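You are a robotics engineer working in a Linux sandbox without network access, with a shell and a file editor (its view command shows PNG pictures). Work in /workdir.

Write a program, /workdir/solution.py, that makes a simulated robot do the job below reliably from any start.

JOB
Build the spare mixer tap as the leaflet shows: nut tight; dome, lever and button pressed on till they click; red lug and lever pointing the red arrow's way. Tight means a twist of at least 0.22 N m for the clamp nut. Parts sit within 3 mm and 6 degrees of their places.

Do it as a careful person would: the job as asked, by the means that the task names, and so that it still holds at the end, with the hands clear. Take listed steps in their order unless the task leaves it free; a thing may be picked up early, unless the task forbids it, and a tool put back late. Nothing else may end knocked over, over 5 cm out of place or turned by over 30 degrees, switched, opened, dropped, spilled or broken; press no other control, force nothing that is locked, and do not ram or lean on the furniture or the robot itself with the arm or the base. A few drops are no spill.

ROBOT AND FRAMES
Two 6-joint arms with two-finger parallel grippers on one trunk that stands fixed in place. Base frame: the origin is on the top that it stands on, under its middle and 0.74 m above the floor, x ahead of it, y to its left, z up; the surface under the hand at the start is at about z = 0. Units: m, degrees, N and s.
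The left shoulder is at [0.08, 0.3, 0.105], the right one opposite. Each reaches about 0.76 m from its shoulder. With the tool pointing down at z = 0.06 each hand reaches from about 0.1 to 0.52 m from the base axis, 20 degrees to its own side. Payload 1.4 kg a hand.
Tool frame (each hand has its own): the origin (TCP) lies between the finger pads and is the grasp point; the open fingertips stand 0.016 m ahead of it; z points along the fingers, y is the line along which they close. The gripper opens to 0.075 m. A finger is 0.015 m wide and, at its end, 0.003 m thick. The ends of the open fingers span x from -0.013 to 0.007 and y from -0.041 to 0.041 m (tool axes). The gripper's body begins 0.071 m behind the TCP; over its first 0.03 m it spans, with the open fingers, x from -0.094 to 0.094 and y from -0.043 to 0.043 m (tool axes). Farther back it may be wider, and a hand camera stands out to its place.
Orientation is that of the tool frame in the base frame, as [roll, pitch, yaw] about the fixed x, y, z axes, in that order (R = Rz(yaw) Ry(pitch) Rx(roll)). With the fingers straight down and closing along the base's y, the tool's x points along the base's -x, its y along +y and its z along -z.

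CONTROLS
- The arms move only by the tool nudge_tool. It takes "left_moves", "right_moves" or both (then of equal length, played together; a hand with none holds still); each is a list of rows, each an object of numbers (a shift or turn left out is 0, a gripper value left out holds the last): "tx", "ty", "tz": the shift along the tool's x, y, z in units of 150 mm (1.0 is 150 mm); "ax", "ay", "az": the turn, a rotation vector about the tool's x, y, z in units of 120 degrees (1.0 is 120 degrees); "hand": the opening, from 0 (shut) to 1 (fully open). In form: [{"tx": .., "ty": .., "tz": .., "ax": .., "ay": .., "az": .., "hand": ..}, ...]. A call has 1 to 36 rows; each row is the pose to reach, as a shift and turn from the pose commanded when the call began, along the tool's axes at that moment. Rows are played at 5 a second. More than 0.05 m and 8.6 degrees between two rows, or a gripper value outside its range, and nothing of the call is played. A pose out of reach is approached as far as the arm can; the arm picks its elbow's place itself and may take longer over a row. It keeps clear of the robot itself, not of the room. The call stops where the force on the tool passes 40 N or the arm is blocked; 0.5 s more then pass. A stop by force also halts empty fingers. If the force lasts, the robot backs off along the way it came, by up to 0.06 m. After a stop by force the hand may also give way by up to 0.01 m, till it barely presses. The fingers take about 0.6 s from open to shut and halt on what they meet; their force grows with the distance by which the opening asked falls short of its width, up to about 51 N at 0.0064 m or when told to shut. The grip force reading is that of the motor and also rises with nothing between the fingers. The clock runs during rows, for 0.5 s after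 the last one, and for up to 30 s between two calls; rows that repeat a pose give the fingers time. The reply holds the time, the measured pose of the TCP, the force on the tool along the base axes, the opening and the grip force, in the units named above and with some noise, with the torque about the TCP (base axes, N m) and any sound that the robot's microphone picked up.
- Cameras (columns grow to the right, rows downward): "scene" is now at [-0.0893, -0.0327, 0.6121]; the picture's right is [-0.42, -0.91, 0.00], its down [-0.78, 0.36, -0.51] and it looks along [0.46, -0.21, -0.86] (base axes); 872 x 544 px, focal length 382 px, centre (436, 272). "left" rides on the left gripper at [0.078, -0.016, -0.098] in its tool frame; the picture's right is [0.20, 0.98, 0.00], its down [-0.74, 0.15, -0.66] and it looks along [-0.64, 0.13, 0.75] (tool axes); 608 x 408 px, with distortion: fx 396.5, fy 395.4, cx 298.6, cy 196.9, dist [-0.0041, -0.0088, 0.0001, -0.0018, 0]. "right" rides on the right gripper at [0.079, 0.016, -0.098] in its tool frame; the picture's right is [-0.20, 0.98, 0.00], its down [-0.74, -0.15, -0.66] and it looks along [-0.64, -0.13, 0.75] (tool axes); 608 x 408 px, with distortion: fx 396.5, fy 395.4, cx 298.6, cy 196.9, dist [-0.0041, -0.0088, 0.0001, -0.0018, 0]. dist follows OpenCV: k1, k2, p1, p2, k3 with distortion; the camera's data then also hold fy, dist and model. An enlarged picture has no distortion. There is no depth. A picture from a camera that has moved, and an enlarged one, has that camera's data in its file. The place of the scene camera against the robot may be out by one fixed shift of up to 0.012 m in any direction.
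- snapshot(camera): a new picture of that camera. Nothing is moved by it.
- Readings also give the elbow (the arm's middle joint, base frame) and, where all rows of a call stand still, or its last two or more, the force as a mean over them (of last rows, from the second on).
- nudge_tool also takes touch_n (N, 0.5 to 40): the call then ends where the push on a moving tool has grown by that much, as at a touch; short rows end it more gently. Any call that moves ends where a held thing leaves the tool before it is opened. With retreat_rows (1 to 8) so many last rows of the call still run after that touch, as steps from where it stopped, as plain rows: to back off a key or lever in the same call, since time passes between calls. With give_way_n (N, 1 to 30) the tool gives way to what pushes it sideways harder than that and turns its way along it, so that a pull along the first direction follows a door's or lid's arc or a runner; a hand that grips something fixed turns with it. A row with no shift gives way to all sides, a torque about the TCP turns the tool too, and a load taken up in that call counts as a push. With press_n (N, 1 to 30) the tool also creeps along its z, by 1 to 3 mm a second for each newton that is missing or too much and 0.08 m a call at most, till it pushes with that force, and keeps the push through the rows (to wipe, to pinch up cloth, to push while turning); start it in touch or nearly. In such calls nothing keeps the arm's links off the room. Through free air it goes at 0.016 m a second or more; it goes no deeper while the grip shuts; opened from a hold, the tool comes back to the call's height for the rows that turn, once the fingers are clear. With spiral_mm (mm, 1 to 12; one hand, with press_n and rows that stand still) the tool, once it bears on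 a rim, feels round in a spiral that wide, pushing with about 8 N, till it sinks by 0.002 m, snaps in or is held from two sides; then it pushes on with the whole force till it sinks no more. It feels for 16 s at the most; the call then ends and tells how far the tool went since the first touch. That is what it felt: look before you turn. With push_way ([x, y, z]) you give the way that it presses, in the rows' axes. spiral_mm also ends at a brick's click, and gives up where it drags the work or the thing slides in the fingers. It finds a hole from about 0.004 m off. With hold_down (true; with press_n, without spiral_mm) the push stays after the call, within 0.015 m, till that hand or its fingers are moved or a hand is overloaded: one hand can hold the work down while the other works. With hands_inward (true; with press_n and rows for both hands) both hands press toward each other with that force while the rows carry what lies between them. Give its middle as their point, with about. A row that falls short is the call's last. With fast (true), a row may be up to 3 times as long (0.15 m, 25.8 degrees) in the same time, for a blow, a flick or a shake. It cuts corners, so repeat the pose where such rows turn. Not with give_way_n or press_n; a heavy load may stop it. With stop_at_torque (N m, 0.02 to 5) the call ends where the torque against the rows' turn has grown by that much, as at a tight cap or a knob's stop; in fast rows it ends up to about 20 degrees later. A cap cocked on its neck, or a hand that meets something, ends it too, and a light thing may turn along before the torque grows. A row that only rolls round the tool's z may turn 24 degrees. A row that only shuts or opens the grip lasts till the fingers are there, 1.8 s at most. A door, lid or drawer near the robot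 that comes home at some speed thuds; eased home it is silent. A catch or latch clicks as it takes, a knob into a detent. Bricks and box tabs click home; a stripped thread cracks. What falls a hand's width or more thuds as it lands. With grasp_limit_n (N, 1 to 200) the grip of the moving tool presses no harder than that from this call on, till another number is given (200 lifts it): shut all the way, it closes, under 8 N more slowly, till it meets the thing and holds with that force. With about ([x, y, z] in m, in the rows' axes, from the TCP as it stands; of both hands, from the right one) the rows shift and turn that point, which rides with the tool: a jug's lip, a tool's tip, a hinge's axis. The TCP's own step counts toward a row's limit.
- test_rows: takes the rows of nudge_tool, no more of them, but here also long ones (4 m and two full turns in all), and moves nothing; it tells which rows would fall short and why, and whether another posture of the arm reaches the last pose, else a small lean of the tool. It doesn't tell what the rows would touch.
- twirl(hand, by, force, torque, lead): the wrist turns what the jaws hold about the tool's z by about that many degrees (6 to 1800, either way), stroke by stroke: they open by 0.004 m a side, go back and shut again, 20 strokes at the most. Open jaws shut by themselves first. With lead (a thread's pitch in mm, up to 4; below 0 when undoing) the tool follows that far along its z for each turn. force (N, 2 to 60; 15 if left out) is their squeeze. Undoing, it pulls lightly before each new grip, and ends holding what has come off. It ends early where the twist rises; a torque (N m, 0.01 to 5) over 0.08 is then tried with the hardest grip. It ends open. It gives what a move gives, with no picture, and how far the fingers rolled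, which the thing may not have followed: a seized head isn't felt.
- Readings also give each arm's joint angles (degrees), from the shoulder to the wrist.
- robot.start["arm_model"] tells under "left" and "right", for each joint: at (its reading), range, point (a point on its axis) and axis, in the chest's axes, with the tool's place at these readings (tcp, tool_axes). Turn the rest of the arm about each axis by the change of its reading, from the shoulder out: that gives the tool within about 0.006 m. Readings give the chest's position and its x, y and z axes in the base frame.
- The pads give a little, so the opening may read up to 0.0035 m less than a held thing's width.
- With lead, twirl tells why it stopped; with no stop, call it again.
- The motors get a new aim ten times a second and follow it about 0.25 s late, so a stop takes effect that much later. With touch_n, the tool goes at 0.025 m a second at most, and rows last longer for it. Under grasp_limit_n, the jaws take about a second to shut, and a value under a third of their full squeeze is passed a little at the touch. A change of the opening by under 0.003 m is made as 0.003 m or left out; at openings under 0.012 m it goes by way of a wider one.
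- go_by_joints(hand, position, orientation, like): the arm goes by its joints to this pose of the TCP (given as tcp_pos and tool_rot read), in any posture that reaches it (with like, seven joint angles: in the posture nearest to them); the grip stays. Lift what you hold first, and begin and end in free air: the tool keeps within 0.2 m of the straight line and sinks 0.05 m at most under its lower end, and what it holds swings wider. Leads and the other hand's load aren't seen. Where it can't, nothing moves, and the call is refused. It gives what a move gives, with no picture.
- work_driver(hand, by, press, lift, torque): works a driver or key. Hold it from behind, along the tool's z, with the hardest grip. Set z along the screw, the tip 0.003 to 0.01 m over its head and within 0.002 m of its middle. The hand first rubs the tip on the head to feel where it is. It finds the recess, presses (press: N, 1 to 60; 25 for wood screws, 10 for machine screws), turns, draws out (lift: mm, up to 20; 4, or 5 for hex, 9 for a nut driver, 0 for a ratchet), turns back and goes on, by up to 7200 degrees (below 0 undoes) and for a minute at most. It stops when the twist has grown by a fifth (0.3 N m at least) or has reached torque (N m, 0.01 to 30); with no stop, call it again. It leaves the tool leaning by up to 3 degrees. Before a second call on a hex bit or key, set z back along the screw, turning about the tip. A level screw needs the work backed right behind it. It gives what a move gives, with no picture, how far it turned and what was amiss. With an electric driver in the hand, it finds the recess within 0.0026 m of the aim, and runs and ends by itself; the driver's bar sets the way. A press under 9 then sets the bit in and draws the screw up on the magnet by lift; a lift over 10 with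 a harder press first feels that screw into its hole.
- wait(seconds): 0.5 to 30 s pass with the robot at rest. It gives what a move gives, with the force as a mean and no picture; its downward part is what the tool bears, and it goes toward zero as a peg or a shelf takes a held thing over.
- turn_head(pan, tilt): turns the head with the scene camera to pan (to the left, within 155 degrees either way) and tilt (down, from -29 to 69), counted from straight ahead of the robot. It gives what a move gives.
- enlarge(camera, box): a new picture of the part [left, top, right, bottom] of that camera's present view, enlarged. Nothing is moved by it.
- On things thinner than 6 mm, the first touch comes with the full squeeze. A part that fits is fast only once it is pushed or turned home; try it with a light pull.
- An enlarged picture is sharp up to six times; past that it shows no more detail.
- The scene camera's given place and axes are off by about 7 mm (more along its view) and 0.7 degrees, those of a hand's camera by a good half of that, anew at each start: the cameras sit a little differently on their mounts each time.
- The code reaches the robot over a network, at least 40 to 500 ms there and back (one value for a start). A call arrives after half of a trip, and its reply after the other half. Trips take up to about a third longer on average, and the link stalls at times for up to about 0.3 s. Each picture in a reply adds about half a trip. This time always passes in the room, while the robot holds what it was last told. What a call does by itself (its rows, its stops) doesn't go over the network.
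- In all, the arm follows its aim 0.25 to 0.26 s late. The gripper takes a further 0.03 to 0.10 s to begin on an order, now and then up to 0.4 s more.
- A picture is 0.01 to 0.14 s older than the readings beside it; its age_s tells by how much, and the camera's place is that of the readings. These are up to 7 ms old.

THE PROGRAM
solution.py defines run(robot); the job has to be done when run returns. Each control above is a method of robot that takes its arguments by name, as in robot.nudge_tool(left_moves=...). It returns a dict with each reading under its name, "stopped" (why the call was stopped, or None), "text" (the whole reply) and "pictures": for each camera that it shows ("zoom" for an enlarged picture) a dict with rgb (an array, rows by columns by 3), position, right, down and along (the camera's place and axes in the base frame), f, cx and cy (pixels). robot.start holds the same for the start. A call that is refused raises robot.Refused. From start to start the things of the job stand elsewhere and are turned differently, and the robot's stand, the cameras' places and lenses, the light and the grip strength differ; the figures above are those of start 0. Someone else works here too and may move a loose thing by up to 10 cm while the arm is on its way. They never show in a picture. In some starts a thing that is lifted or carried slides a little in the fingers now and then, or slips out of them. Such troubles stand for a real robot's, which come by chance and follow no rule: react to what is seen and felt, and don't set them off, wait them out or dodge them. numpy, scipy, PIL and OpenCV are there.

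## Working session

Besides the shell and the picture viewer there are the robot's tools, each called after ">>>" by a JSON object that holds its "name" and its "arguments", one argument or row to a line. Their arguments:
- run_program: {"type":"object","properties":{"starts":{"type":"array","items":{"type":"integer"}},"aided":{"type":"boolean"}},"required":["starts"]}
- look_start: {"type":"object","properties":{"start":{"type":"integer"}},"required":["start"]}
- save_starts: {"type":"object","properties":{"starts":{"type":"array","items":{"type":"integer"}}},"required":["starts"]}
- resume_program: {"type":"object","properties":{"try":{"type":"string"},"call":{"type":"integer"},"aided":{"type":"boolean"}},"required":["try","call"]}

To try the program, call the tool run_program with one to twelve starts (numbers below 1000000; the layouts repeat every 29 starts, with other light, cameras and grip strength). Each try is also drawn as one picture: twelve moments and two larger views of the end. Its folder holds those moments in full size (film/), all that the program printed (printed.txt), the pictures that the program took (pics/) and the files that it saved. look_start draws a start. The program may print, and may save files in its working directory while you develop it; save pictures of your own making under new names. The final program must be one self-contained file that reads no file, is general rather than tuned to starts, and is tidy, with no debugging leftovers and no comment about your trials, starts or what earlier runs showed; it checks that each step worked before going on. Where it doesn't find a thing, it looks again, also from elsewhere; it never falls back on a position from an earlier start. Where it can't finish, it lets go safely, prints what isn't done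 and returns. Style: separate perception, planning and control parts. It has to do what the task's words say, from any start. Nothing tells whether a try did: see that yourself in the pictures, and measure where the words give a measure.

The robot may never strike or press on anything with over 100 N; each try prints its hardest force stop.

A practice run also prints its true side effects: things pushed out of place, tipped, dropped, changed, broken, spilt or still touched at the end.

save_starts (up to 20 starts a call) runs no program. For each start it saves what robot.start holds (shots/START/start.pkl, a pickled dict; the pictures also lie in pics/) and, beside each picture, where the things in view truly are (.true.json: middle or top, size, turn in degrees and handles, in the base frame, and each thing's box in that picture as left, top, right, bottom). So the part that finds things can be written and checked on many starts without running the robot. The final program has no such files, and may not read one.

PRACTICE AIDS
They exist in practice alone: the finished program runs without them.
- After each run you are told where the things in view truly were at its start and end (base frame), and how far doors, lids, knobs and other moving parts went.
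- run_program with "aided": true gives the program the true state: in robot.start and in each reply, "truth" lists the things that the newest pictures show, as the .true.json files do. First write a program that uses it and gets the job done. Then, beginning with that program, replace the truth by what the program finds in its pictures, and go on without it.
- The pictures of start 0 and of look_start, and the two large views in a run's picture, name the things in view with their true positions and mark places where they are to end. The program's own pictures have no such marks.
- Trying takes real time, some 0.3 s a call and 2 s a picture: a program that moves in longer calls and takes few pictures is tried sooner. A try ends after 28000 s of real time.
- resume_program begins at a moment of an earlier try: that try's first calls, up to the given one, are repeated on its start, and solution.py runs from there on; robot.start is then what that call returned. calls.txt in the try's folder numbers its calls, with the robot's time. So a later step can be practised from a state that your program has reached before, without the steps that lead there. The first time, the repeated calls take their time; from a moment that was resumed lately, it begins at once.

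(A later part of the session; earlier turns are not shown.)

```bash
cd /workdir; sed -n 283,420p src/f_planning.py
```

```text
def behind_fingers(arm, q, points):
    """For each set of joints, which of the points the open fingers hide from the hand's camera."""
    local = carried(np.linalg.inv(arm.tool(q)), points)
    return fingers_at(FULL_OPENING).hides(arm.mount[:3, 3], local.reshape(-1, 3)).reshape(len(q), -1)


def witness_view(space, start, working, q_working, point, eye):
    """Joints from which the idle arm's camera sees a point of the tap past the working arm, and across the line
    from another eye; None if there are none."""
    q = np.vstack([viewpoints(space, point, 0.22, 0.5, 0.035, seed) for seed in range(2)])
    if not len(q):
        return None
    eyes = (space.arm.tool(q) @ space.arm.mount)[:, :3, 3]
    ways, far = unit(eyes - point), np.linalg.norm(eyes - point, axis=1)
    rays = point + np.linspace(0.04, 0.3, 14)[:, None, None] * ways
    gap = np.minimum(working.sight_gap(q_working, point, eyes), distance(working.solids[:-1], rays[:9]).min(0))
    hidden = behind_fingers(space.arm, q, point + 0.01 * UP + np.vstack([0.018 * CORNERS, 0.035 * CORNERS]))
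    cost = (8 * hidden.mean(1) + 6 * np.clip(1 - gap / 0.025, 0, 2) + 5 * (ways @ unit(eye - point)) ** 2 + 3 * far
            + 2 * ways[:, 2] ** 2 + 0.4 * np.abs(q - start).max(1) + 3 * (space.sight_gap(q, point) < 0.04))
    return q[cost.argmin()]


def next_search_view(space, cells, weights, seed):
    """Joints from which the hand's camera sees most of these weighted points, and the worth of that view. A slanting
    look is worth little, as the mat glares in it."""
    arm, chance, best = space.arm, np.random.default_rng(seed), (0.0, None)
    odds = weights / (0.1 + np.linalg.norm(cells - arm.base[:3, 3], axis=1)) ** 3
    q = np.vstack([viewpoints(space, cells[k], 0.2, 0.42, 0.02, seed + k, (-0.8, 0.5))[:25]
                   for k in chance.choice(len(cells), 8, p=odds / odds.sum())])
    for joints, camera in zip(q, arm.tool(q) @ arm.mount):
        seen = apply(inv(camera), cells)
        x, y = seen[:, :2].T / np.maximum(seen[:, 2], 1e-3)
        shown = np.flatnonzero((np.abs(x) < 0.6) & (y > -0.36) & (y < 0.05) & (np.linalg.norm(seen, axis=1) < 0.55))
        ways = camera[:3, 3] - cells[shown]
        rays = cells[shown] + 0.004 * UP + np.linspace(0, 0.75, 12)[:, None, None] * ways
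        worth = weights[shown] * np.clip((unit(ways)[:, 2] - 0.5) / 0.35, 0.05, 1)
        gain = worth[distance(space.solids + space.column, rays).min(0) > 0.003].sum() if len(shown) else 0.0
        best = max(best, (gain, joints), key=lambda entry: entry[0])
    return best


def next_board_view(space, board, start, seed):
    """Joints from which a view of the board tells most about the arm, for little travel."""
    arm, mark = space.arm, (board.T @ POST_MARK)[:3, 3]
    q = viewpoints(space, mark, 0.17, 0.3, 0.045 if len(arm.sightings) < 2 else 0.025, seed)
    if not len(q):
        raise Trouble("the board cannot be seen from anywhere")
    rim = apply(board.T, BOARD.skin[np.abs(BOARD.skin[:, 2] - DECK * MM) < 1e-4])
    seen = carried(np.linalg.inv(arm.tool(q) @ arm.mount), rim)
    share = (np.abs(seen[..., :2]) < seen[..., 2:] * (0.72, 0.48)).all(-1).mean(1)
    known = arm.sensitivity(np.array([s[0] for s in arm.sightings]).reshape(-1, 6), mark).reshape(-1, len(arm.x))
    J = arm.sensitivity(q, mark)
    gain = np.linalg.slogdet(np.eye(len(arm.x)) + known.T @ known + J.transpose(0, 2, 1) @ J)[1]
    return q[np.argmax(gain - 0.8 * np.abs(q - start).max(1) + 12 * np.minimum(share, 0.75))]


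# ======================================================================================
# PLANNING: the leaflet's steps, and the grasps with which each part gets home
# ======================================================================================

BACK_OFF = 0.045
HOVER = 0.007
PRESS_FORCES = (9, 14, 18, 22, 26, 30, 34)
MOST_LAG = 0.11
LEANS = np.arange(-30, 46, 5) * DEG
HEADINGS = np.arange(0, 360, 10) * DEG


def opened(width):
    return np.minimum(width + 0.016, FULL_OPENING)


def pinch(heading, lean, lowest, level, behind=0.0):
    """Tool pose whose fingers reach down to the height lowest and cross the part's axis at the height level,
    or as far behind it as given (millimetres)."""
    tip = lowest + 5.7 * abs(math.sin(lean))
    ahead = (level - tip) * math.tan(lean) - behind
    return turn_z(heading) @ shift(ahead * MM, 0, tip * MM) @ tool_axes(0, lean) @ pose(-FINGERTIP)


def lean_cost(lean):
    return ((lean - 12 * DEG) / (25 * DEG)) ** 2 * 0.7


class Grasps:
    """Tool poses in a part's frame, from rows of (pose, width in millimetres, cost, family, fit for fitting).

    Grasps of one family differ only by the part's own symmetry.
    """

    def __init__(self, shape, rows):
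        T, width, cost, family, fits = (np.array(column) for column in zip(*rows))
        width, keep = width * MM, np.ones(len(T), bool)
        for opening, back, least in ((width + 0.002, 0, -0.0007), (opened(width), 0, 0.002),
                                     (opened(width), BACK_OFF / 2, 0.002), (opened(width), BACK_OFF, 0.002)):
            gaps = distance(shape.solids, hand_ball_centres(T @ shift(z=-back), opening), HAND_BALLS[:, 3])
            keep &= (gaps > np.where(BALL_FINGER != 0, least, 0.006)).all(1)
        self.T, self.width, self.cost, self.fits = T[keep], width[keep], cost[keep], fits[keep]
        self.family = np.unique(family[keep], return_inverse=True)[1]
        self.first = np.unique(self.family, return_index=True)[1]


def round_grasps(width, depths, level, symmetric=True, fits=True):
    """Grasps from all sides that reach down to the first depth, or to the second at least where a far leaning hand
    would touch the mat."""
    rows = []
    for i, lean in enumerate(np.arange(-40, 56, 5) * DEG):
        heights = hand_ball_centres(pinch(0, lean, depths[0], level), 0.05)[:, 2] - HAND_BALLS[:, 3]
        rise = max(0.0, 3 - heights[~FINGERTIP_BALLS[:len(heights)]].min() / MM)
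        if depths[0] + rise <= depths[1]:
            rows += [(pinch(heading, lean, depths[0] + rise, max(level, depths[0] + rise + 5)), width,
                      lean_cost(lean) + 0.3 * rise, 100 * i + (0 if symmetric else k), fits)
                     for k, heading in enumerate(HEADINGS)]
    return rows


def plate_grasps(width, depths):
    """Grasps across a long plate near its hole, from (lowest, cost) pairs."""
    choices = [(lean, behind, *depth) for lean in LEANS for behind in (-20, 0, 20, 35) for depth in depths]
    return [(pinch(heading, lean, lowest, 6, behind), width, lean_cost(lean) + abs(behind) / 40 + cost, k, True)
            for k, (lean, behind, lowest, cost) in enumerate(choices) for heading in (90 * DEG, 270 * DEG)]


def cartridge_grasps():
    """The cartridge is fitted by its stem; round its body it can only be moved."""
    return round_grasps(28, (3, 20), 15, symmetric=False, fits=False) + [
        (pinch(k * 90 * DEG, lean, 35.5, 46), 7.0 if k % 2 else 10.2, lean_cost(lean) + 0.3 * (1 - k % 2),
         100 * i + 50 + k, True) for i, lean in enumerate(LEANS) for k in range(4)]


def spout_grasps():
    """Grasps round the pipe, from stations of (x, z, slope, width, depth short of the pads' middle, cost); away from
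    the point of balance, or with the fingertips alone, the spout may droop in the fingers."""
    stations = ((97, 81, 40, 26, 0, 0), (78, 64.7, 40, 24.7, 0, 0.5), (60, 49.4, 40, 23.6, 0, 1.5),
                (117, 95.5, 33, 27, 0, 1.2), (134, 103.8, 24, 30, 0, 2.5),
                (88, 73.2, 40, 25.4, 7, 2), (69, 57, 40, 24.2, 7, 2.7))
    rows = [(shift(x * MM, 0, z * MM) @ turn_y(-slope * DEG) @ turn_x(roll * DEG) @ tool_axes(flip, lean * DEG)
             @ shift(2 * MM, 0, -short * MM), width, cost + (lean / 50) ** 2)
```

```bash
cd /workdir; cat src/e_finding.py; cat src/b_shapes.py
```

```text
# ======================================================================================
# PERCEPTION: finding things on the mat by their colours
# ======================================================================================

# Warmth (log red over blue) and greenness of each paint against the mat under the same light, and their spreads.
PAINTS = {"mat": (0, 0, 0.16, 0.055), "grey": (0.08, -0.16, 0.15, 0.055), "wood": (0.62, -0.1, 0.2, 0.07),
          "brass": (1.0, 0.1, 0.28, 0.09), "red": (1.15, -0.6, 0.4, 0.22), "blue": (-0.65, -0.16, 0.25, 0.1)}
CELL, TABLE_CORNER, TABLE_CELLS = 0.003, np.array([-0.3, -1.0]), (420, 668)
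CORNERS = np.vstack([np.eye(3), -np.eye(3)])
FIXTURES = (BOARD, LEAFLET, STAND, REST)


def lattice(xs, ys, z):
    return np.array([(x, y, z) for x in xs for y in ys], float)


def circle(radius, z, count=10):
    a = np.arange(count) * 2 * math.pi / count
    return np.c_[radius * np.cos(a), radius * np.sin(a), np.full(count, z)]


def rim(x0, x1, half_width, z):
    """Points along the four sides of a rectangle."""
    along, across = np.linspace(x0, x1, 6)[1:-1], np.linspace(-half_width, half_width, 6)[1:-1]
    return np.vstack([lattice(along, (-half_width, half_width), z), lattice((x0, x1), across, z)])


class Pattern:
    """How a thing is told from the mat. Each form is an attitude in which it may lie, with the paints at groups of
    points (millimetres) on it and round it; period is the yaw in degrees over which they differ. Its edges, or a
    red mark, then have to tell between as many yaws as it has fronts; least is the share of them that must show."""

    def __init__(self, shape, forms, period=1, fronts=1, mark=None, count=1, least=0.5):
        self.shape, self.forms, self.count, self.least = shape, forms, count, least
        self.round, pitch = period == fronts == 1, 7.5 if shape.radius > 0.1 else 15
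        self.yaws = np.arange(0, period, pitch) * DEG
        self.turns = np.array([0, -0.4, 0.4] if period > 1 else [0]) * pitch * DEG
        self.fronts = [pose(shape.middle) @ turn_z(k * 2 * math.pi / fronts) @ pose(-shape.middle) for k in range(fronts)]
        self.mark = None if mark is None else np.array(mark, float) * MM


def form(on, around, attitude=np.eye(4)):
    return attitude, *([(paint, np.array(points, float) * MM) for paint, points in groups] for groups in (on, around))


def plate_forms(paint, top):
    return [form([(paint, lattice((-17, 17), (-108, -75, -42, 42, 75, 108), top))],
                 [("not grey", lattice((-40, 40), (-90, -30, 30, 90), top)),
                  ("not grey", lattice((-10, 10), (-138, 138), top))], shift(z=height * MM)) for height in (14, 0)]


def spout_form(height, roll, pitch):
    attitude = shift(z=height * MM) @ turn_x(roll * DEG) @ turn_y(pitch * DEG)
    path, level = np.array(SPOUT_PATH), attitude[:2, :3]
    x, z = (np.interp(np.arange(0.8, 8, 0.6) ** 1.6 / 8 ** 0.6, np.arange(len(path)), c) for c in path.T[:2])
    along = np.c_[x, 0 * x, z]
    ahead = unit(level @ (along[5] - along[0])) @ level
    aside = np.cross(attitude[2, :3], ahead)
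    hub = [(0, 0, 21) + 46 * (ahead * math.cos(a) + aside * math.sin(a)) for a in np.arange(90, 271, 45) * DEG]
    return form([("grey", along), ("grey", np.vstack([circle(22, z, 6) for z in (10, 34)]))],
                [("not grey", np.vstack([along[:8] + 30 * aside, along[:8] - 30 * aside])),
                 ("not grey", np.vstack([hub, along[-3] + 42 * ahead]))], attitude)


BOARD_PATTERN = Pattern(BOARD, [form([("light", lattice((-66, -35, 35, 66), (-135, -70, 70, 135), DECK)),
                                      ("brass", [(0, 0, z) for z in (50, 62, 80, 90)])],
                                     [("not grey", rim(-94, 94, 164, DECK))])], 180, fronts=2, mark=(60, 0, DECK + 0.3))
PATTERNS = [
    Pattern(LEAFLET, [form([("grey", lattice((-88 + 0.58 * z,), (-195, -100, 0, 100, 195), z + 8)) for z in (3, 45)],
                           [("mat", lattice((-110,), (-190, -100, 0, 100, 190), 0)),
                            *(("mat", lattice((-90, -70, -50), (side * 228,), 12)) for side in (-1, 1))])], 360),
    Pattern(STAND, [form([("wood", lattice((-26, 30, 80, 130, 184), (-26, 0, 26), 14))],
                         [("not wood", rim(-48, 206, 50, 14))])], 180, fronts=2),
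    Pattern(REST, [form([("wood", points) for points in shown], [("not wood", lattice((-100, -12, 12, 100), (-88, 88), 12))])
                   for shown in ((lattice((-80, -10, 0, 10, 80), (-62, 62), 12), lattice((0,), (-40, -20, 0, 20, 40), 5)),
                                 (lattice((-80, -60, -40, 40, 60, 80), (-62, 62), 12),))], 180, least=0.27),
    Pattern(PLATE, plate_forms("light", 11), 180),
    Pattern(GASKET, plate_forms("dark", 4), 180),
    Pattern(SPOUT, [spout_form(*lie) for lie in ((14, 0, 0), (18, 0, 17), (12.3, 0, 30), (20, 45, 30), (20, -45, 30),
                                                 (25, 92, 30), (25, -92, 30))], 360),
    Pattern(NUT, [form([("brass", circle(16, 16))], [("not brass", circle(34, 10))])]),
    Pattern(CARTRIDGE, [form([("blue", np.vstack([circle(7, 9, 5), circle(11, 22, 5)]))], [("not blue", circle(30, 12))])],
            fronts=12, mark=(15.8, 0, 21.1)),
    Pattern(BUTTON, [form([("red", circle(4, 8, 5))], [("mat", circle(20, 5))])]),
    Pattern(LEVER, [form([("grey", circle(11, 20, 8)), ("grey", [(x, 0, 12 + 0.3 * x) for x in (28, 38, 48, 58)])],
                         [("not grey", circle(32, 12)[2:9]), ("not grey", lattice((42, 58), (-20, 20), 26))])], 360),
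    Pattern(DOME, [form([("grey", np.vstack([circle(17, 24), circle(20, 12)]))], [("not grey", circle(40, 13))])]),
    Pattern(RING, [form([("light", circle(21.5, 6, 14))], [("mat", circle(6, 4, 4)), ("mat", circle(34, 4, 14))])], count=2)]
PATTERN_OF = {pattern.shape: pattern for pattern in PATTERNS}


def likeness(form_, T, sample):
    """How well the paints suit a form at pose T, from 0 to 1; sample gives a paint's likelihood at a point."""
    return math.prod((sum(sample(paint, p) for p in apply(T, points)) / len(points) + 0.03) ** (0.5 / len(groups))
                     for groups in form_[1:] for paint, points in groups)


def tints(rgb, blur):
    """Brightness, warmth and greenness of a picture's colours, as logarithms."""
    r, g, b = np.moveaxis(np.log(cv2.GaussianBlur(rgb.astype(np.float32), (0, 0), blur) + 8), -1, 0)
    return np.stack([(r + g + b) / 3, r - b, g - (r + b) / 2], -1)


def redness(view, mesh, T, point):
    """Whether a point of a thing shows red (1) or not (-1); 0 where the thing itself hides it."""
    uv = view.project(apply(T, point))
    if not view.inside(uv) or mesh.hides(apply(inv(T), view.T[:3, 3]), point[None])[0]:
        return 0
    return 1 if tints(cv2.getRectSubPix(view.rgb, (5, 5), tuple(map(float, uv))), 0.3)[..., 2].mean() < -0.2 else -1


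class Chart:
    """A view sorted into paints, and which of its pixels are taken up by what is known already."""

    def __init__(self, view):
        self.view = view
        tint = tints(view.rgb, 0.6)
        green = cv2.erode(((tint[..., 2] > 0.1) & (np.abs(tint[..., 1] - 0.08) < 0.42)).astype(np.float32), None)
        small = cv2.resize(np.dstack([tint * green[..., None], green]), None, fx=0.25, fy=0.25,
                           interpolation=cv2.INTER_AREA)
        mat = cv2.resize(sum(weight * cv2.GaussianBlur(small, (0, 0), blur) for blur, weight in
                             ((2, 1), (6, 0.1), (20, 0.01), (60, 0.001))), (view.width, view.height))
        mat = mat[..., :3] / (mat[..., 3:] + 1e-12)
        bright, warm, greenness = np.moveaxis(tint - mat, -1, 0)
        vivid = 0.18 / np.clip(mat[..., 2], 0.12, 0.24)
        odds = {name: np.exp(-0.5 * (((warm * vivid - w) / dw) ** 2 + ((greenness * vivid - g) / dg) ** 2))
                for name, (w, g, dw, dg) in PAINTS.items()}
        total = sum(odds.values()) + 0.004
        self.paints = {name: value / total for name, value in odds.items()}
        self.paints["light"] = self.paints["grey"] * np.clip(0.5 + 3 * (bright - 0.05), 0, 1)
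        self.paints["dark"] = self.paints["grey"] - self.paints["light"]
        self.ground = view.on_plane(np.dstack(np.mgrid[:view.height, :view.width][::-1]), 0)[..., :2]
        self.hidden = np.linalg.norm(self.ground, axis=2) > 2.5

    def cover(self, outlines, nearest=0.015):
        """Mask of the convex hulls of sets of points, as far as they lie ahead of the camera."""
        mask = np.zeros(self.hidden.shape, np.uint8)
        for points in outlines:
            points = apply(inv(self.view.T), points)
            ahead, behind = points[points[:, 2] > nearest], points[points[:, 2] <= nearest, None]
            cuts = ahead + (behind - ahead) * (ahead[:, 2:] - nearest) / (ahead[:, 2:] - behind[..., 2:])
            if len(ahead):
                corners = np.round(self.view.pixels(np.vstack([ahead, *cuts]))).astype(np.int32)
                cv2.fillConvexPoly(mask, cv2.convexHull(corners), 1)
        return mask

    def hide(self, mesh, T):
        faces = apply(T, mesh.vertices)[mesh.faces[mesh.facing(apply(inv(T), self.view.T[:3, 3]))]]
        self.hidden |= cv2.dilate(self.cover(faces), None) > 0

    def hide_robot(self, solids):
        """Hides the large patches within the rough outline of the robot, but not small things beside it."""
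        eye = self.view.T[:3, 3]
        rough = self.cover(skin_of(solid) for solid in solids if norm(solid[0][:3, 3] - eye) > 0.15)
        patches = cv2.connectedComponents(rough & (self.paints["mat"] < 0.5), connectivity=4)[1]
        pixel_areas = (((self.ground - eye[:2]) ** 2).sum(2) + eye[2] ** 2) / self.view.focal[0] ** 2
        self.hidden |= (patches > 0) & (np.bincount(patches.ravel(), pixel_areas.ravel())[patches] > 0.067 ** 2)

    def keep_changes(self, before):
        """Takes for mat all that looks as it did in an earlier view from the same place."""
        change = tints(self.view.rgb, 0.8) - tints(before.rgb, 0.8)
        changed = np.clip((np.linalg.norm(change - np.median(change, axis=(0, 1)), axis=2) - 0.05) / 0.06, 0, 1)
        self.paints = {name: changed * paint + (name == "mat") * (1 - changed) for name, paint in self.paints.items()}

    def hide_beyond(self, borders):
        self.hidden |= (self.ground @ borders[:, :2].T + borders[:, 2] > -0.01).any(2)

    def shows(self, points, paint=None):
        """Which of the points are in plain view, and have that paint if one is given."""
        points = apply(inv(self.view.T), points)
        uv = self.view.pixels(points)
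        seen = self.view.inside(uv) & (points[:, 2] > 0.02)
        pixels = tuple(np.round(uv[seen]).astype(int).T[::-1])
        seen[seen] = ~self.hidden[pixels] & (paint is None or self.paints[paint][pixels] > 0.5)
        return seen

    @staticmethod
    def unknown(paint):
        """What counts for a paint where it cannot be seen."""
        return 0.55 if paint.startswith(("not", "mat")) else 0.3

    def image(self, paint):
        """How likely a paint is at each pixel."""
        name = paint.removeprefix("not ")
        return np.where(self.hidden, self.unknown(paint), self.paints[name] if name == paint else 1 - self.paints[name])

    def layer(self, paint, height):
        """The same for each cell of the table, at that height."""
        back, (fx, fy), (cx, cy) = inv(self.view.T), self.view.focal, self.view.centre
        plane = np.c_[back[:3, 0] * CELL, back[:3, 1] * CELL, apply(back, np.r_[TABLE_CORNER, height])]
        return cv2.warpPerspective(self.image(paint).astype(np.float32),
                                   np.array([[fx, 0, cx], [0, fy, cy], [0, 0, 1]]) @ plane, TABLE_CELLS,
                                   flags=cv2.INTER_LINEAR | cv2.WARP_INVERSE_MAP, borderValue=self.unknown(paint))

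    def match(self, pattern, T):
        """How well the paints suit the thing at this pose."""
        image = functools.cache(self.image)

        def sample(paint, point):
            uv = self.view.project(point)
            return image(paint)[round(uv[1]), round(uv[0])] if self.view.inside(uv) else self.unknown(paint)

        return max(likeness(form_, T, sample) for form_ in pattern.forms)

    def mat_points(self):
        """Points on the borders of the mat as far as it shows."""
        green = cv2.morphologyEx((self.layer("mat", 0) > 0.7).astype(np.uint8), cv2.MORPH_OPEN, np.ones((7, 7)))
        patches = [c[:, 0] for c in cv2.findContours(green, cv2.RETR_EXTERNAL, cv2.CHAIN_APPROX_SIMPLE)[0]
                   if cv2.contourArea(c) * CELL ** 2 > 0.004]
        return np.vstack([np.zeros((0, 2)), *patches]) * CELL + TABLE_CORNER

    def search(self, pattern):
        """Yields, the likeliest place first, the poses in which the thing may lie there."""
        (width, height), pad, scores, yaws = TABLE_CELLS, 110, [], []

        @functools.cache
        def layer(paint, level):
            return np.pad(self.layer(paint, level * 0.004), pad)

        def sample(paint, point):
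            x, y = pad + np.round(point[:2] / CELL).astype(int)
            return layer(paint, round(point[2] / 0.004))[y:y + height, x:x + width]

        def centred(T):
            return shift(*-apply(T, pattern.shape.middle)[:2]) @ T

        for form_ in pattern.forms:
            maps = np.array([likeness(form_, centred(turn_z(yaw) @ form_[0]), sample) for yaw in pattern.yaws])
            scores.append(maps.max(0))
            yaws.append(maps.argmax(0))
        scores = np.array(scores)
        while scores.max() > 0.62:
            _, row, column = np.unravel_index(scores.argmax(), scores.shape)
            near = np.hypot(*np.ogrid[-row:height - row, -column:width - column]) * CELL < 0.012 + pattern.shape.radius / 3
            poses = []
            for score, yaw, form_ in zip(scores * near, yaws, pattern.forms):
                row, column = np.unravel_index(score.argmax(), score.shape)
                if score.max() > scores.max() - 0.12:
                    poses.append(shift(*TABLE_CORNER + (column * CELL, row * CELL))
                                 @ centred(turn_z(pattern.yaws[yaw[row, column]]) @ form_[0]))
            yield poses, scores.max()
            scores[:, near] = 0


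def best_front(view, pattern, poses, spread, blockers, reach):
    """Fits a thing from each of these poses, turned to each of its fronts; gives the best pose and its fit."""
    found, mesh = [], pattern.shape.mesh
    for T in poses:
        for front in pattern.fronts:
            T_fit, fit = locate(view, mesh, T @ front, spread, blockers, reach, pattern.turns)
            red = 0 if pattern.mark is None else redness(view, mesh, T_fit, pattern.mark)
            found.append((fit.count * fit.support * 1.3 ** red, T_fit, fit))
    return max(found, key=lambda entry: entry[0])[1:]


def shake(view, shape, T, fit, blockers, reach):
    """Tries a poor fit again from other attitudes, as a fallen part may lie askew; gives the best pose and its fit."""
    chance, middle = np.random.default_rng(0), pose(shape.middle)
    mesh, found = shape.mesh.at(inv(middle)), (T, fit)
    for _ in range(20):
        if not 0.2 < found[1].support < 0.68:
            break
        start = moved(found[0] @ middle, np.r_[0, 0, 0, chance.normal(0, 7 * DEG, 3)])
        other, trial = locate(view, mesh, start, [0.015] * 3 + [0.2] * 3, blockers, reach)
        if trial.count * trial.support > 1.05 * found[1].count * found[1].support:
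            found = other @ inv(middle), trial
    return found if found[1].support > max(0.55, fit.support + 0.1) else (T, fit)


def grounded(shape, T, eye, supports):
    """The pose near T, along the line of sight, at which a thing rests on the mat or on one of these solids."""
    middle = apply(T, shape.middle)
    if tilt_of(T) < 2.5 * DEG:
        T = pose(middle) @ turn_z(yaw_of(T)) @ pose(-shape.middle)
    drops = np.arange(-0.05, 0.03, 0.0005)
    shifts = np.outer(drops, (middle - eye) / (eye - middle)[2])
    supports = [(where, half - (0.003, 0.003, 0), max(0, rounding - 0.003)) for where, half, rounding in supports]
    points = apply(T, np.vstack([skin_of(solid, 0.005) for solid in shape.solids])) + shifts[:, None]
    gaps = np.minimum(points[..., 2], distance(supports, points)).min(1)
    return pose(shifts[np.argmin((drops / 0.007) ** 2 + np.minimum(gaps / 0.0005, 4.5) ** 2)]) @ T


def identify(view, pattern, poses, blockers, supports):
    """The best of these poses for a thing after fitting it to the edges of a close view, and the fit."""
    shape = pattern.shape
    reach, tilt = min(0.02, 0.006 + shape.radius / 12), 0.12 if shape is SPOUT else 0.015
    spread = [reach, reach, 0.008, tilt, tilt, 1e-4 if pattern.round else 0.01 / shape.radius]
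    T, fit = best_front(view, pattern, poses, spread, blockers, reach)
    if shape in FIXTURES:
        ray = apply(T, shape.middle) - view.T[:3, 3]
        return pose(T[:3, 3] - ray * T[2, 3] / ray[2]) @ turn_z(yaw_of(T)), fit
    T, fit = shake(view, shape, T, fit, blockers, reach)
    return grounded(shape, T, view.T[:3, 3], supports), fit


def mat_borders(points):
    """The rectangle round points of the mat, as four (outward x, outward y, minus distance from the origin)."""
    corners = cv2.boxPoints(cv2.minAreaRect(points.astype(np.float32))).astype(float)
    outward = unit((corners + np.roll(corners, 1, axis=0)) / 2 - corners.mean(0))
    return np.c_[outward, -(outward * corners).sum(1)]


# ======================================================================================
# SHAPES of the parts, the fixtures and the fingers, in millimetres
# A part's frame has its origin under its axis and x toward its lug, handle or nozzle.
# ======================================================================================

def block(x0, x1, y0, y1, z0, z1, rounding=0.0):
    """Solid for collision tests: (pose, half sizes, radius of the upright corners)."""
    low, high = np.array([x0, y0, z0]) * MM, np.array([x1, y1, z1]) * MM
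    return pose((low + high) / 2), (high - low) / 2, rounding * MM


def disc(radius, z0, z1, x=0.0, y=0.0):
    return block(x - radius, x + radius, y - radius, y + radius, z0, z1, radius)


def rod(a, b, radius):
    """Round solid between two (x, z) points."""
    (x0, z0), (x1, z1) = a, b
    T = shift((x0 + x1) / 2 * MM, 0, (z0 + z1) / 2 * MM) @ turn_y(math.atan2(x1 - x0, z1 - z0))
    return T, np.array([radius, radius, math.hypot(x1 - x0, z1 - z0) / 2 + 1]) * MM, radius * MM


def placed(solids, T):
    return [(T @ where, half, rounding) for where, half, rounding in solids]


def stadium(half_width, half_length):
    a = np.linspace(0, math.pi, 17)
    end = np.c_[half_width * np.cos(a), half_length - half_width + half_width * np.sin(a)]
    return np.vstack([end, -end])


def slab(levels):
    """Plate with round ends, from (half width, half length, height) levels."""
    return loft([np.c_[stadium(w, n), np.full(34, z)] * MM for w, n, z in levels], crease=60 * DEG)


def hole(radius, top, y=0.0):
    """Rim of a hole in a flat face."""
    return lathe([(radius + 0.3, top + 0.05), (radius, top + 0.05)], drawn=(1,), caps=False).at(shift(y=y * MM))


def pipe(path, hub, sides=20):
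    """Bent pipe along (x, z, radius) stations that grows out of an upright hub of that radius."""
    path = np.array(path, float)
    runs = unit(np.diff(path[:, :2], axis=0))
    tangents = unit(np.vstack([runs[:1], runs[1:] + runs[:-1], runs[-1:]]))
    a = np.arange(sides) * 2 * math.pi / sides
    loops = [np.c_[x - tz * r * np.sin(a), r * np.cos(a), z + tx * r * np.sin(a)]
             for (x, z, r), (tx, tz) in zip(path, tangents)]
    loops[0] += np.outer(np.sqrt(hub ** 2 - loops[0][:, 1] ** 2) - loops[0][:, 0], (1, 0, runs[0, 1] / runs[0, 0]))
    return loft([loop * MM for loop in loops], caps=False, crease=70 * DEG)


class Shape:
    """What a thing looks like (mesh) and what it is in the way of (solids)."""

    def __init__(self, name, mesh, solids, weight=0.0, balance=(0, 0, 0)):
        self.name, self.mesh, self.solids = name, mesh, solids
        self.weight, self.balance = weight, np.array(balance) * MM
        self.top = float(mesh.vertices[:, 2].max())
        self.middle = (mesh.vertices.min(0) + mesh.vertices.max(0)) / 2
        self.radius = float(np.linalg.norm(mesh.vertices - self.middle, axis=1).max())
        self.skin = np.vstack([skin_of(solid) for solid in solids])


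def skin_of(solid, spacing=0.025):
    """Points spread over the rims of a solid."""
    T, half, rounding = solid
    a = np.arange(8) * math.pi / 4 + math.pi / 8
    way = np.c_[np.cos(a), np.sin(a)]
    corners = np.sign(way) * (half[:2] - rounding) + way * rounding
    rim = np.vstack([np.linspace(p, q, max(1, int(norm(p - q) / spacing)), endpoint=False)
                     for p, q in zip(corners, np.roll(corners, 1, axis=0))])
    heights = np.linspace(-half[2], half[2], 2 + int(1.25 * half[2] / spacing))
    return apply(T, np.vstack([np.c_[rim, np.full(len(rim), z)] for z in heights]))


DECK = 40.9
POST_TOP = 127.0
PIN_Y = 95.75
SPOUT_PATH = [(24, 20.9, 11.2), (62, 51.0, 11.8), (100, 83.5, 13.1), (120, 97.6, 13.6), (140, 106.5, 15.6),
              (156, 111.8, 17.4), (164.5, 111.0, 17.8), (170.7, 105.6, 17.3), (177.9, 92.5, 16.6)]


def board_mesh():
    mesh = box(-80, 80, -150, 150, 4.3, DECK) + lathe(
        [(18.75, DECK), (18.75, 68.2), (18.75, 70.7), (18.75, 97.3), (18.75, 99.7), (18.75, 112.3), (17.8, 113.3),
         (17.8, 124.2), (16.5, POST_TOP), (14.9, POST_TOP), (14.3, 126.2), (14.3, 102)],
        drawn=(1, 2, 3, 4, 10), crease=80 * DEG)
    for side in (-1, 1):
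        mesh += box(13.8, 17.6, *sorted((side * 3.6, side * 6.0)), 113.1, 127.2)
        mesh += lathe([(2.77, DECK), (2.77, DECK + 6.7), (1.2, DECK + 10.7)], sides=12).at(shift(y=side * PIN_Y * MM))
    arrow = np.array([(53.5, -11, DECK + 0.1), (73.5, 0, DECK + 0.1), (53.5, 11, DECK + 0.1)]) * MM
    return mesh + Mesh(arrow, [(0, 1, 2)], [(0, 1), (1, 2), (0, 2)])


def lever_mesh():
    hub = lathe([(16.7, 0), (18, 1.2), (18, 17.2), (16.07, 21.4), (3.93, 22.3), (3.93, 25.7), (2.94, 27.4)],
                drawn=(3,), crease=70 * DEG)
    section = np.array([(-1, -1.65), (-0.9, -2.28), (0.9, -2.28), (1, -1.65), (1, 1.65), (0.9, 2.28), (-0.9, 2.28), (-1, 1.65)])
    loops = [np.c_[np.full(8, x), section * (half, 1)] * MM for x, half in ((0, 7.63), (49.4, 6.25), (54.8, 3.95))]
    return hub + loft(loops, crease=75 * DEG).at(shift(15 * MM, 0, 15.4 * MM) @ turn_y(-16.8 * DEG))


LEAFLET_FACE = shift(-91 * MM, 0, 5 * MM) @ turn_y(30 * DEG)


def leaflet_mesh():
    """The leaning sheet with its printed frame, on its foot."""
    def frame(x, y, low, high):
        return Mesh(np.array([(x, y, low), (x, -y, low), (x, -y, high), (x, y, high)]) * MM,
                    [(0, 1, 2), (0, 2, 3)], [(0, 1), (1, 2), (2, 3), (0, 3)])

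    return (frame(0, 210, 0, 297) + frame(-0.1, 201.5, 7, 267)).at(LEAFLET_FACE) + box(-96, 96, -210, 210, 0, 4)


BOARD = Shape("board", board_mesh(),
              [block(-80, 80, -150, 150, 0, DECK), disc(18.75, DECK, POST_TOP),
               disc(3, DECK, DECK + 11, y=PIN_Y), disc(3, DECK, DECK + 11, y=-PIN_Y)])
LEAFLET = Shape("leaflet", leaflet_mesh(),
                placed([block(-6, 30, -213, 213, -8, 300)], LEAFLET_FACE) + [block(-20, 98, -213, 213, 0, 150)])
STAND = Shape("spout stand", box(-36, 194, -36, 36, 0, 14) + lathe([(18.8, 14), (18.8, 52), (15.5, 56.5)], crease=80 * DEG),
              [block(-36, 194, -36, 36, 0, 14), disc(18.8, 14, 57)])
REST = Shape("plate rest", box(-85, 85, 55, 69, 0, 13.5) + box(-85, 85, -69, -55, 0, 13.5) + box(-6, 6, -55, 55, 0, 5),
             [block(-85, 85, 55, 70, 0, 14), block(-85, 85, -70, -55, 0, 14), block(-6, 6, -55, 55, 0, 6)])
GASKET = Shape("gasket",
               slab([(28, 127, 0), (28, 127, 4)]) + hole(19.4, 4) + hole(3.5, 4, y=PIN_Y) + hole(3.5, 4, y=-PIN_Y),
               [block(-28, 28, -127, 127, 0, 4, 28)], weight=0.4)
PLATE = Shape("deck plate", slab([(27.5, 126, 0), (27.5, 126, 7.5), (26.6, 125.1, 10), (24.5, 123, 11)]) + hole(19.4, 11),
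              [block(-27.5, 27.5, -126, 126, 0, 11, 27.5)], weight=1.5)
RING = Shape("bearing ring",
             lathe([(19, 7.2), (19, 0.9), (19.8, 0), (23.5, 0), (24, 0.6), (24, 7.5), (23.5, 8), (19.8, 8), (19, 7.2)],
                   drawn=(0, 5, 6, 7), caps=False, crease=60 * DEG),
             [disc(24, 0, 8)])
SPOUT = Shape("spout",
              lathe([(19.25, 39.9), (19.25, 1.1), (24.7, 1.1), (24.7, 41), (20.4, 41), (19.25, 39.9)],
                    drawn=(0, 4), caps=False, crease=80 * DEG) + pipe(SPOUT_PATH, 24.7),
              [disc(24.7, 0, 41)] + [rod(a[:2], b[:2], (a[2] + b[2]) / 2) for a, b in zip(SPOUT_PATH, SPOUT_PATH[1:])],
              weight=3.5, balance=(100, 0, 75))
CARTRIDGE = Shape("cartridge",
                  lathe([(11.9, 0), (13.8, 2.1), (13.8, 25.9), (9, 25.9), (9, 31.3), (8.4, 31.8)], crease=80 * DEG)
                  + box(-3.52, 3.52, -5, 5, 31.8, 51.6) + box(13.1, 16.95, -2.8, 2.8, 10, 21.9),
                  [disc(14, 0, 26.4), disc(9.1, 26.4, 31.8), block(-3.5, 3.5, -5.1, 5.1, 31.8, 51.5),
                   block(13, 17.3, -2.9, 2.9, 9, 21)], weight=0.3)
NUT = Shape("clamp nut", lathe([(21.4, 0), (21.4, 16.6), (20.3, 17.7), (9.6, 17.7), (9.6, 13.7)],
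                               drawn=(2, 3, 4), crease=80 * DEG), [disc(21.5, 0, 18)], weight=0.4)
DOME = Shape("dome", lathe([(24.8, 0), (25.25, 0.7), (25.25, 14.7), (24.8, 20.2), (21.1, 23.9), (16.9, 25.1), (9.9, 25.1),
                            (9.9, 20.3)], crease=80 * DEG), [disc(25, 0, 26)], weight=0.6)
LEVER = Shape("lever", lever_mesh(), [disc(18, 0, 22), disc(3.8, 22, 27.4), rod((16, 15.7), (68, 31), 7)],
              weight=0.6)
BUTTON = Shape("button", lathe([(8.5, 0), (8.5, 8.2), (5, 9.9), (0.3, 10.5)], drawn=(1,), crease=80 * DEG),
               [disc(8.5, 0, 10.5)])

# Sections of a finger: z, back edge x, inner face y at the back and at the front, outer face y at the front.
FINGER_SECTIONS = [(-62.8, -95.4, 4.7, 3.8, 21.4), (-50, -93.2, 3.5, 3.1, 21.5), (-40, -57.1, 2.5, 2.5, 17.5),
                   (-28, -43.3, 1.2, 1.7, 12.6), (-16, -30.7, 0, 1, 7.55), (-6, -24, 0, 1, 5.07),
                   (4, -17.1, 0, 1, 3.56), (16.4, -5.1, 0, 0.7, 1.3)]
FINGER_FRONT = 6.5
FINGERTIP = np.array([1.0, 0.0, 16.3]) * MM
FULL_OPENING = 75 * MM


def finger_mesh(side):
    loops = [np.array([(back, y_back, z), (FINGER_FRONT, y_front, z), (FINGER_FRONT, outer, z),
                       (back, min(outer, y_back + 10), z)]) for z, back, y_back, y_front, outer in FINGER_SECTIONS]
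    return loft([(loop * (1, side, 1))[::side] * MM for loop in loops])


FINGERS = {side: finger_mesh(side) for side in (1, -1)}


def fingers_at(opening):
    return FINGERS[1].at(shift(y=opening / 2)) + FINGERS[-1].at(shift(y=-opening / 2))
```

```bash
cd /workdir; cat src/g_control.py; cat src/e_locating.py
```

```text
# ======================================================================================
# CONTROL: the robot's calls, and moving one hand along joint paths
# ======================================================================================

ROW_KEYS = ("tx", "ty", "tz", "ax", "ay", "az")
ROW_UNITS = np.array([0.15] * 3 + [120 * DEG] * 3)
ROW_SHIFT, ROW_TURN, ROWS_PER_CALL = 0.04, 7.2 * DEG, 24
FRICTION_LAG = np.array([0.15, 0.24, 0.22, 0.22, 0.22, 0.22]) * DEG


class Trouble(Exception):
    """A step did not work out."""


class Stopped(Trouble):
    """The robot ended a move early."""


class Missing(Trouble):
    """A thing is not where it was."""


class Awkward(Trouble):
    """A part lies badly in the fingers."""


class Rig:
    """The robot, with its newest readings and the number of clicks heard."""

    def __init__(self, robot):
        self.robot, self.readings, self.clicks, self.hands = robot, dict(robot.start), 0, []
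        self.lenses = {name: View(picture) for name, picture in robot.start["pictures"].items()}

    def call(self, name, **arguments):
        try:
            reply = getattr(self.robot, name)(**arguments)
        except self.robot.Refused as refusal:
            raise Trouble(f"{name} was refused: {refusal}")
        self.readings.update(reply)
        heard = reply["text"].partition("heard:")[2].partition("\n")[0]
        self.clicks += "snap" in heard or "click" in heard
        return reply

    def picture(self, camera, around=None):
        """A new view, enlarged round some points in the camera's frame if they are given."""
        if around is None:
            return View(self.call("snapshot", camera=camera)["pictures"][camera])
        lens = self.lenses[camera]
        size = np.array([lens.width, lens.height], float)
        uv = np.clip(lens.pixels(around.reshape(-1, 3)), 0, size)
        half = size / 2 * np.clip((np.ptp(uv, axis=0) / size).max(), 1 / 6, 1)
        middle = np.clip((uv.min(0) + uv.max(0)) / 2, half, size - half)
        box_ = [int(round(v)) for v in (*(middle - half), *(middle + half))]
        return View(self.call("enlarge", camera=camera, box=box_)["pictures"]["zoom"])


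class Head:
    """The scene camera; errors tell how it truly sits against its told pose, at each pan and tilt."""

    def __init__(self, rig):
        self.rig, self.errors, self.angles = rig, {}, None
        self.told = rig.lenses["scene"].told

    def camera(self):
        return self.told @ self.errors.get(self.angles, next(iter(self.errors.values()), np.eye(4)))

    def turn(self, pan, tilt):
        """Turns to these degrees, and gives the whole view."""
        if self.angles != (pan, tilt):
            self.rig.call("turn_head", pan=pan, tilt=tilt)
            self.angles = pan, tilt
        return self.picture()

    def picture(self, around=None):
        """A new view, enlarged round some points in the base frame."""
        view = self.rig.picture("scene", None if around is None else apply(inv(self.camera()), around))
        self.told = view.told
        view.T = self.camera()
        return view


class Hand:
    """Moves one arm. Joints are as the robot reads them; poses are true ones, by the arm's model.
    load is the thing in the fingers, held its pose in the tool's frame and width the opening when it was taken."""

    def __init__(self, rig, side):
        self.rig, self.side = rig, side
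        self.arm = ArmModel(side, inv(self.read_pose()) @ rig.lenses[side].told)
        self.load = self.held = self.width = None
        self.resume()
        rig.hands.append(self)

    def resume(self):
        """Takes the measured pose as the commanded one, as the robot does after a stop."""
        self.aim, self.goal, self.trim, self.push = self.read_pose(), self.q(), np.zeros(6), np.zeros(6)
        self.doubt = 2 * self.scatter()

    def scatter(self):
        """Covariance of the pose at which friction lets the tool come to rest."""
        J = jacobian(self.goal, np.zeros(3)) * FRICTION_LAG[:, None]
        return J.T @ J + np.diag([0.4 * MM] * 3 + [0.001] * 3) ** 2

    def check_aim(self):
        """The commanded pose is known only as a sum of rows; each miss in free air corrects it a little."""
        base, scatter = ARM_BASES[self.side], self.scatter()
        gain = self.doubt @ np.linalg.inv(self.doubt + scatter)
        miss = untwist(forward(self.q())[0] @ inv(forward(self.goal)[0]))
        self.aim = base @ twist(gain @ miss) @ inv(base) @ self.aim
        self.doubt += 0.04 * scatter - gain @ self.doubt

    def reading(self, name):
        return np.array(self.rig.readings[f"{self.side}_{name}"], float)

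    def read_pose(self):
        return pose(self.reading("tcp_pos"),
                    Rotation.from_euler("xyz", self.reading("tool_rot"), degrees=True).as_matrix())

    def q(self):
        return inverse(inv(ARM_BASES[self.side]) @ self.read_pose(), stretch=True)

    def tool(self):
        return self.arm.tool(self.q())

    def camera(self):
        return self.tool() @ self.arm.mount

    def part(self):
        return self.tool() @ self.held

    def landing(self, T, level):
        """The pose T of the held part, or as much above it as the fingertips would reach below a level."""
        return raised(T, dip(T @ inv(self.held), level))

    def opening(self):
        return float(self.reading("opening"))

    def picture(self, around=None):
        """A new view from the hand's camera, enlarged round some points in the base frame."""
        view = self.rig.picture(self.side, None if around is None else apply(inv(self.camera()), around))
        view.T, view.fingers = self.camera(), [(fingers_at(self.opening()), inv(self.arm.mount))]
        return view

    def nudge(self, poses, opening=None, **options):
        """One call through commanded poses."""
        rows = [dict(zip(ROW_KEYS, map(float, untwist(inv(self.aim) @ T) / ROW_UNITS))) for T in poses]
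        if opening is not None:
            for row in rows:
                row["hand"] = float(np.clip(opening / FULL_OPENING, 0, 1))
        reply = self.rig.call("nudge_tool", **{f"{self.side}_moves": rows}, **options)
        self.aim, why = poses[-1], reply["stopped"] or ("out of reach" in reply["text"] and "out of reach")
        if why:
            for hand in self.rig.hands:
                hand.resume()
        if self.load is not None and self.opening() < self.width - min(0.004, self.width / 2):
            thing, self.load = self.load, None
            thing.T, thing.lost = self.part(), True
            raise Missing(f"the {thing.shape.name} slipped out of the fingers")
        if why:
            raise Stopped(f"the {self.side} arm was stopped: {why}")

    def command(self, q, push):
        """Joints to ask for so that the soft arm stands at q, bears its load and exerts the push
        (force and torque at the tool's origin, along the base's axes)."""
        if self.load is not None:
            lift = self.load.shape.weight * UP
            lever = self.arm.tool(q)[:3, :3] @ apply(self.held, self.load.shape.balance)
            push = push + np.r_[lift, np.cross(lever, lift)]
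        return q + self.trim + strain(q + self.arm.zeros, push)

    def follow(self, path, push=0.0, pace=1.0, hold=0, opening=None, rows=None, **options):
        """Glides through a dense path of joints while the push changes evenly to the one given."""
        if np.isnan(path).any():
            raise Trouble("a pose is out of reach")
        pushes = np.linspace(self.push, push + np.zeros(6), len(path) + 1)[1:]
        commands = []
        for q, step, wrench in zip(path, np.diff(path, axis=0, prepend=self.goal[None]), pushes):
            self.trim += (FRICTION_LAG * np.sign(step) - self.trim) * (1 - np.exp(-np.abs(step) / (0.5 * DEG)))
            commands.append(self.command(q, wrench))
        commands = np.clip(commands, np.minimum(JOINT_LOW, path), np.maximum(JOINT_HIGH, path))
        T = np.concatenate([[inv(ARM_BASES[self.side]) @ self.aim], forward(commands)[0]])
        commands = np.vstack([inverse(T[0], stretch=True), commands])
        turn = Rotation.from_matrix(T[1:, :3, :3] @ T[:-1, :3, :3].transpose(0, 2, 1)).magnitude()
        effort = np.maximum(np.linalg.norm(np.diff(T[:, :3, 3], axis=0), axis=1) / ROW_SHIFT, turn / ROW_TURN) / pace
        effort = np.r_[0, np.cumsum(effort + 1e-9)]
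        count = math.ceil(effort[-1] + 1.6) if effort[-1] > 0.4 else 1
        speeds = np.minimum(1, np.minimum(0.5 * (np.arange(count) + 1), 0.3 * (count - np.arange(count))))
        speeds = speeds if rows is None else np.ones(rows)
        marks = np.r_[np.cumsum(speeds) / speeds.sum(), np.ones(hold)] * effort[-1]
        poses = ARM_BASES[self.side] @ forward(np.array([np.interp(marks, effort, c) for c in commands.T]).T)[0]
        self.goal, self.push = path[-1], pushes[-1]
        for chunk in np.array_split(poses, math.ceil(len(poses) / ROWS_PER_CALL)):
            self.nudge(chunk, opening, **options)

    def through(self, corners, **options):
        self.follow(np.vstack([np.linspace(a, b, 25) for a, b in zip(corners, corners[1:])]), hold=1, **options)
        self.check_aim()

    def line(self, *targets, **options):
        """Moves the tool along straight lines through true poses."""
        stops = [self.arm.tool(self.goal), *targets]
        poses = [moved(A, share * offset(A, B)) for A, B in zip(stops, targets) for share in np.linspace(0, 1, 12)]
        self.follow(self.arm.joints(np.array(poses)), **options)

    def miss(self, point=np.zeros(3)):
        """How far a point of the tool, and the tool's axes, are from where they should be."""
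        return offset(self.tool() @ pose(point), self.arm.tool(self.goal) @ pose(point))

    def settle(self, within, upright, point=FINGERTIP, tries=3):
        """Closes in on the goal in free air till a point of the tool is within a distance of it, level and upright."""
        for _ in range(tries):
            miss = self.miss(point)
            if max(norm(miss[:2]), 0.04 * norm(miss[3:])) < within and abs(miss[2]) < upright:
                break
            miss[2] *= abs(miss[2]) > upright / 2
            wanted = moved(self.tool() @ pose(point), miss) @ pose(-point)
            self.trim = np.clip(self.trim + np.nan_to_num(self.arm.joints(wanted) - self.q()), -1.5 * DEG, 1.5 * DEG)
            self.follow(self.goal[None], self.push, hold=1)

    def pressing(self, force, point, torque=(0, 0, 0)):
        """The push with which the hand exerts a force at a point, and a torque."""
        return np.r_[force, np.cross(point - self.arm.tool(self.goal)[:3, 3], force) + torque]

    def fingers(self, opening, squeeze=None):
        """Opens or shuts the grip where it is."""
        options = {} if squeeze is None else {"grasp_limit_n": squeeze}
        self.nudge([self.aim], opening, **options)
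        return self.opening()


# ======================================================================================
# PERCEPTION: exact poses of the fingers, the tap and the parts in a hand camera's view
# ======================================================================================

POST_MARK = shift(z=0.08)


def best_of(fits):
    return max(fits, key=lambda fit: fit.count * fit.support)


def find_mount(told, views):
    """Pose of a hand's camera in its tool frame, from (view, opening) pairs that show the fingers."""
    fingers = [(view, fingers_at(opening)) for view, opening in views]

    def scene(count):
        return lambda x: [(view, mesh, inv(moved(told, x))) for view, mesh in fingers[:count]]

    spread = [0.004] * 3 + [0.006] * 3
    rough = best_of(Fit(scene(1), spread, start=[0, 0, depth, 0, 0, 0]).slide(24).settle(12)
                    for depth in (-0.004, 0, 0.004))
    fine = Fit(scene(len(fingers)), spread, start=rough.x).settle(8)
    return moved(told, fine.x) if fine.support > 0.3 else told


def sight_board(view, board, blockers, rough):
    """The board's pose in the camera's frame and the fit, where the camera's own pose is in doubt."""
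    guess = inv(view.T) @ board.T

    def scene(x):
        return [(view, BOARD.mesh, twist(x) @ guess)]

    spread = [0.008] * 3 + [0.04] * 3
    fit = best_of(Fit(scene, spread, blockers, start=[0, 0, 0, 0, 0, roll]).slide(95 if rough else 30).settle(10)
                  for roll in ((-0.08, -0.04, 0, 0.04, 0.08) if rough else (-0.02, 0.02)))
    return twist(fit.x) @ guess, fit


def locate(view, mesh, T, spread, blockers, reach, turns_=(0,)):
    """Pose of a thing that lies within about reach of T, and the fit; turns_ are yaws to start from."""
    back = inv(view.T)
    pixels = reach * view.focal[0] / norm(T[:3, 3] - view.T[:3, 3])

    def scene(x):
        return [(view, mesh, back @ moved(T, x))]

    fit = best_of(Fit(scene, spread, blockers, start=[0, 0, 0, 0, 0, yaw]).slide(pixels).settle(max(6, pixels / 4))
                  for yaw in turns_)
    return moved(T, fit.x), fit


def surroundings(T, shape, reach):
    """Points that span the part of a thing near its axis, and some room round it."""
    near = shape.skin[np.linalg.norm(shape.skin[:, :2], axis=1) < 0.075]
    return (apply(T, near)[:, None] + np.vstack([np.eye(3), -np.eye(3)]) * reach).reshape(-1, 3)


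class Sight:
    """A view of a hand: the tool's pose in the camera's frame, and what may hide the part in its fingers."""

    def __init__(self, view, tool, opening, blockers=()):
        self.view, self.tool, self.blockers = view, tool, [(fingers_at(opening), tool), *blockers]


def slid(held, x):
    """The pose in the tool's frame of a part that has moved between the pads."""
    pivot = pose(FINGERTIP * 0.6)
    return pivot @ twist(x) @ inv(pivot) @ held


def squared(held):
    """The same for a part that is held by two flats: they lie against the pads, which fixes its yaw."""
    return held @ turn_z((math.atan2(held[1, 1], held[1, 0]) + math.pi / 4) % (math.pi / 2) - math.pi / 4)


def locate_held(sight, shape, held, reach):
    """Pose in the tool's frame of a part between the fingers, and the fit."""
    pixels = reach * sight.view.focal[0] / norm(sight.tool[:3, 3])
    spread = [0.003, 0.002, 0.003, 0.06, 0.12, 0.06] if shape is SPOUT else [reach / 2, 0.0005, reach / 2, 0.02, 0.12, 0.03]

    def fit_from(swing):
        return Fit(lambda x: [(sight.view, shape.mesh, sight.tool @ slid(held, x))], spread, sight.blockers,
                   [0, 0, 0, 0, swing, 0]).slide(pixels).settle(max(6, pixels / 2))

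    fit = fit_from(0)
    if fit.support < 0.85:
        swings = (-0.2, -0.12, -0.06, 0.06, 0.12, 0.2) + ((-0.4, -0.3, 0.3, 0.4) if fit.support < 0.6 else ())
        fit = best_of([fit, *map(fit_from, swings)])
    return slid(held, fit.x), fit


def triangulate(first, second, shape, held):
    """The same from two views, where the first has left in doubt the part's yaw and how far it is beyond the tap;
    also gives the shift of the hand (in its own frame) that makes up for the latter."""
    ray, axis = unit(held[:3, 3] - inv(first.tool)[:3, 3]), held[:3, 2]

    def fit_from(depth, yaw):
        return Fit(lambda x: [(first.view, shape.mesh, first.tool @ slid(held, x[:6])),
                              (second.view, shape.mesh, second.tool @ pose(x[6] * ray) @ slid(held, x[:6]))],
                   [0.002] * 3 + [0.05] * 3 + [0.005], {sight.view: sight.blockers for sight in (first, second)},
                   np.r_[0, 0, 0, yaw * axis, depth]).settle(6)

    fit = best_of(fit_from(k * (0.003 if shape is SPOUT else 0.0016), 0) for k in range(-3, 4))
    if shape is LEVER:
        fit = best_of([fit] + [fit_from(fit.x[6], yaw) for yaw in (-0.12, -0.06, 0.06, 0.12)])
    return slid(held, fit.x[:6]), fit.x[6] * ray, fit


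def locate_tap(view, board, tap, height, blockers, reach):
    """The board's pose as the tap shows round that height in a view, and the fit."""
    back, mark = inv(view.T), board @ shift(z=height)
    pixels = reach * view.focal[0] / norm(mark[:3, 3] - view.T[:3, 3])
    fit = Fit(lambda x: [(view, tap, back @ moved(mark, x) @ shift(z=-height))], [0.3 * reach] * 3 + [0.004] * 3,
              view.fingers + [(mesh, back @ T) for mesh, T in blockers]).slide(pixels).settle(max(6, pixels / 2))
    return moved(mark, fit.x) @ shift(z=-height), fit


def locate_fit(views, board, tap, height, shape, tool, held, opening, reach):
    """The board's pose as it shows in the first view, and a held part's pose in the tool's frame as it shows
    against the tap in all of them; the latter is None unless both are found."""
    def tap_in(view, hand, part, within):
        return locate_tap(view, board, tap, height, [(fingers_at(opening), hand), (shape.mesh, hand @ part)], within)

    def sight(view, shown):
        return Sight(view, inv(view.T) @ shown @ inv(seen) @ tool, opening,
                     view.fingers + [(tap, inv(view.T) @ shown)])

    seen, tap_fit = tap_in(views[0], tool, held, reach)
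    found, part_fit = locate_held(sight(views[0], seen), shape, held, reach * (3 if shape is SPOUT else 1))
    if norm(offset(held, found)[:3]) > 1.5 * MM:
        seen, tap_fit = tap_in(views[0], tool, found, reach)
    if part_fit.support < 0.45 or tap_fit.support < 0.3:
        return seen, None
    for view in views[1:]:
        shown, tap_fit = tap_in(view, board @ inv(seen) @ tool, found, 0.009)
        if tap_fit.support > 0.35:
            better, beyond, fit = triangulate(sight(views[0], seen), sight(view, shown), shape, found)
            if fit.supports[0] > 0.7 * part_fit.support and fit.supports[1] > 0.4 and fit.hits[1].sum() > 25:
                seen, found = pose(-tool[:3, :3] @ beyond) @ seen, better
    return seen, squared(found) if shape is CARTRIDGE else found


def locate_on_tap(view, board, tap, shape, homes, swing, blockers):
    """A part's pose in the board's frame, starting from each of several, and the share of its outline found."""
    back = inv(view.T)
    body = Fit(lambda x: [(view, tap, back @ shift(*x) @ board)], [0.0015] * 3,
               blockers + [(shape.mesh, back @ board @ homes[0])]).slide(14).settle(6)
    where, found = back @ shift(*body.x) @ board, []
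    for T in homes:
        fit = Fit(lambda x: [(view, shape.mesh, where @ moved(T, x))], [0.0004, 0.0004, 0.002, 0.015, 0.015, swing],
                  blockers + [(tap, where)]).settle(7)
        found.append((moved(T, fit.x), fit))
    return max(found, key=lambda pair: pair[1].count * pair[1].support)
```

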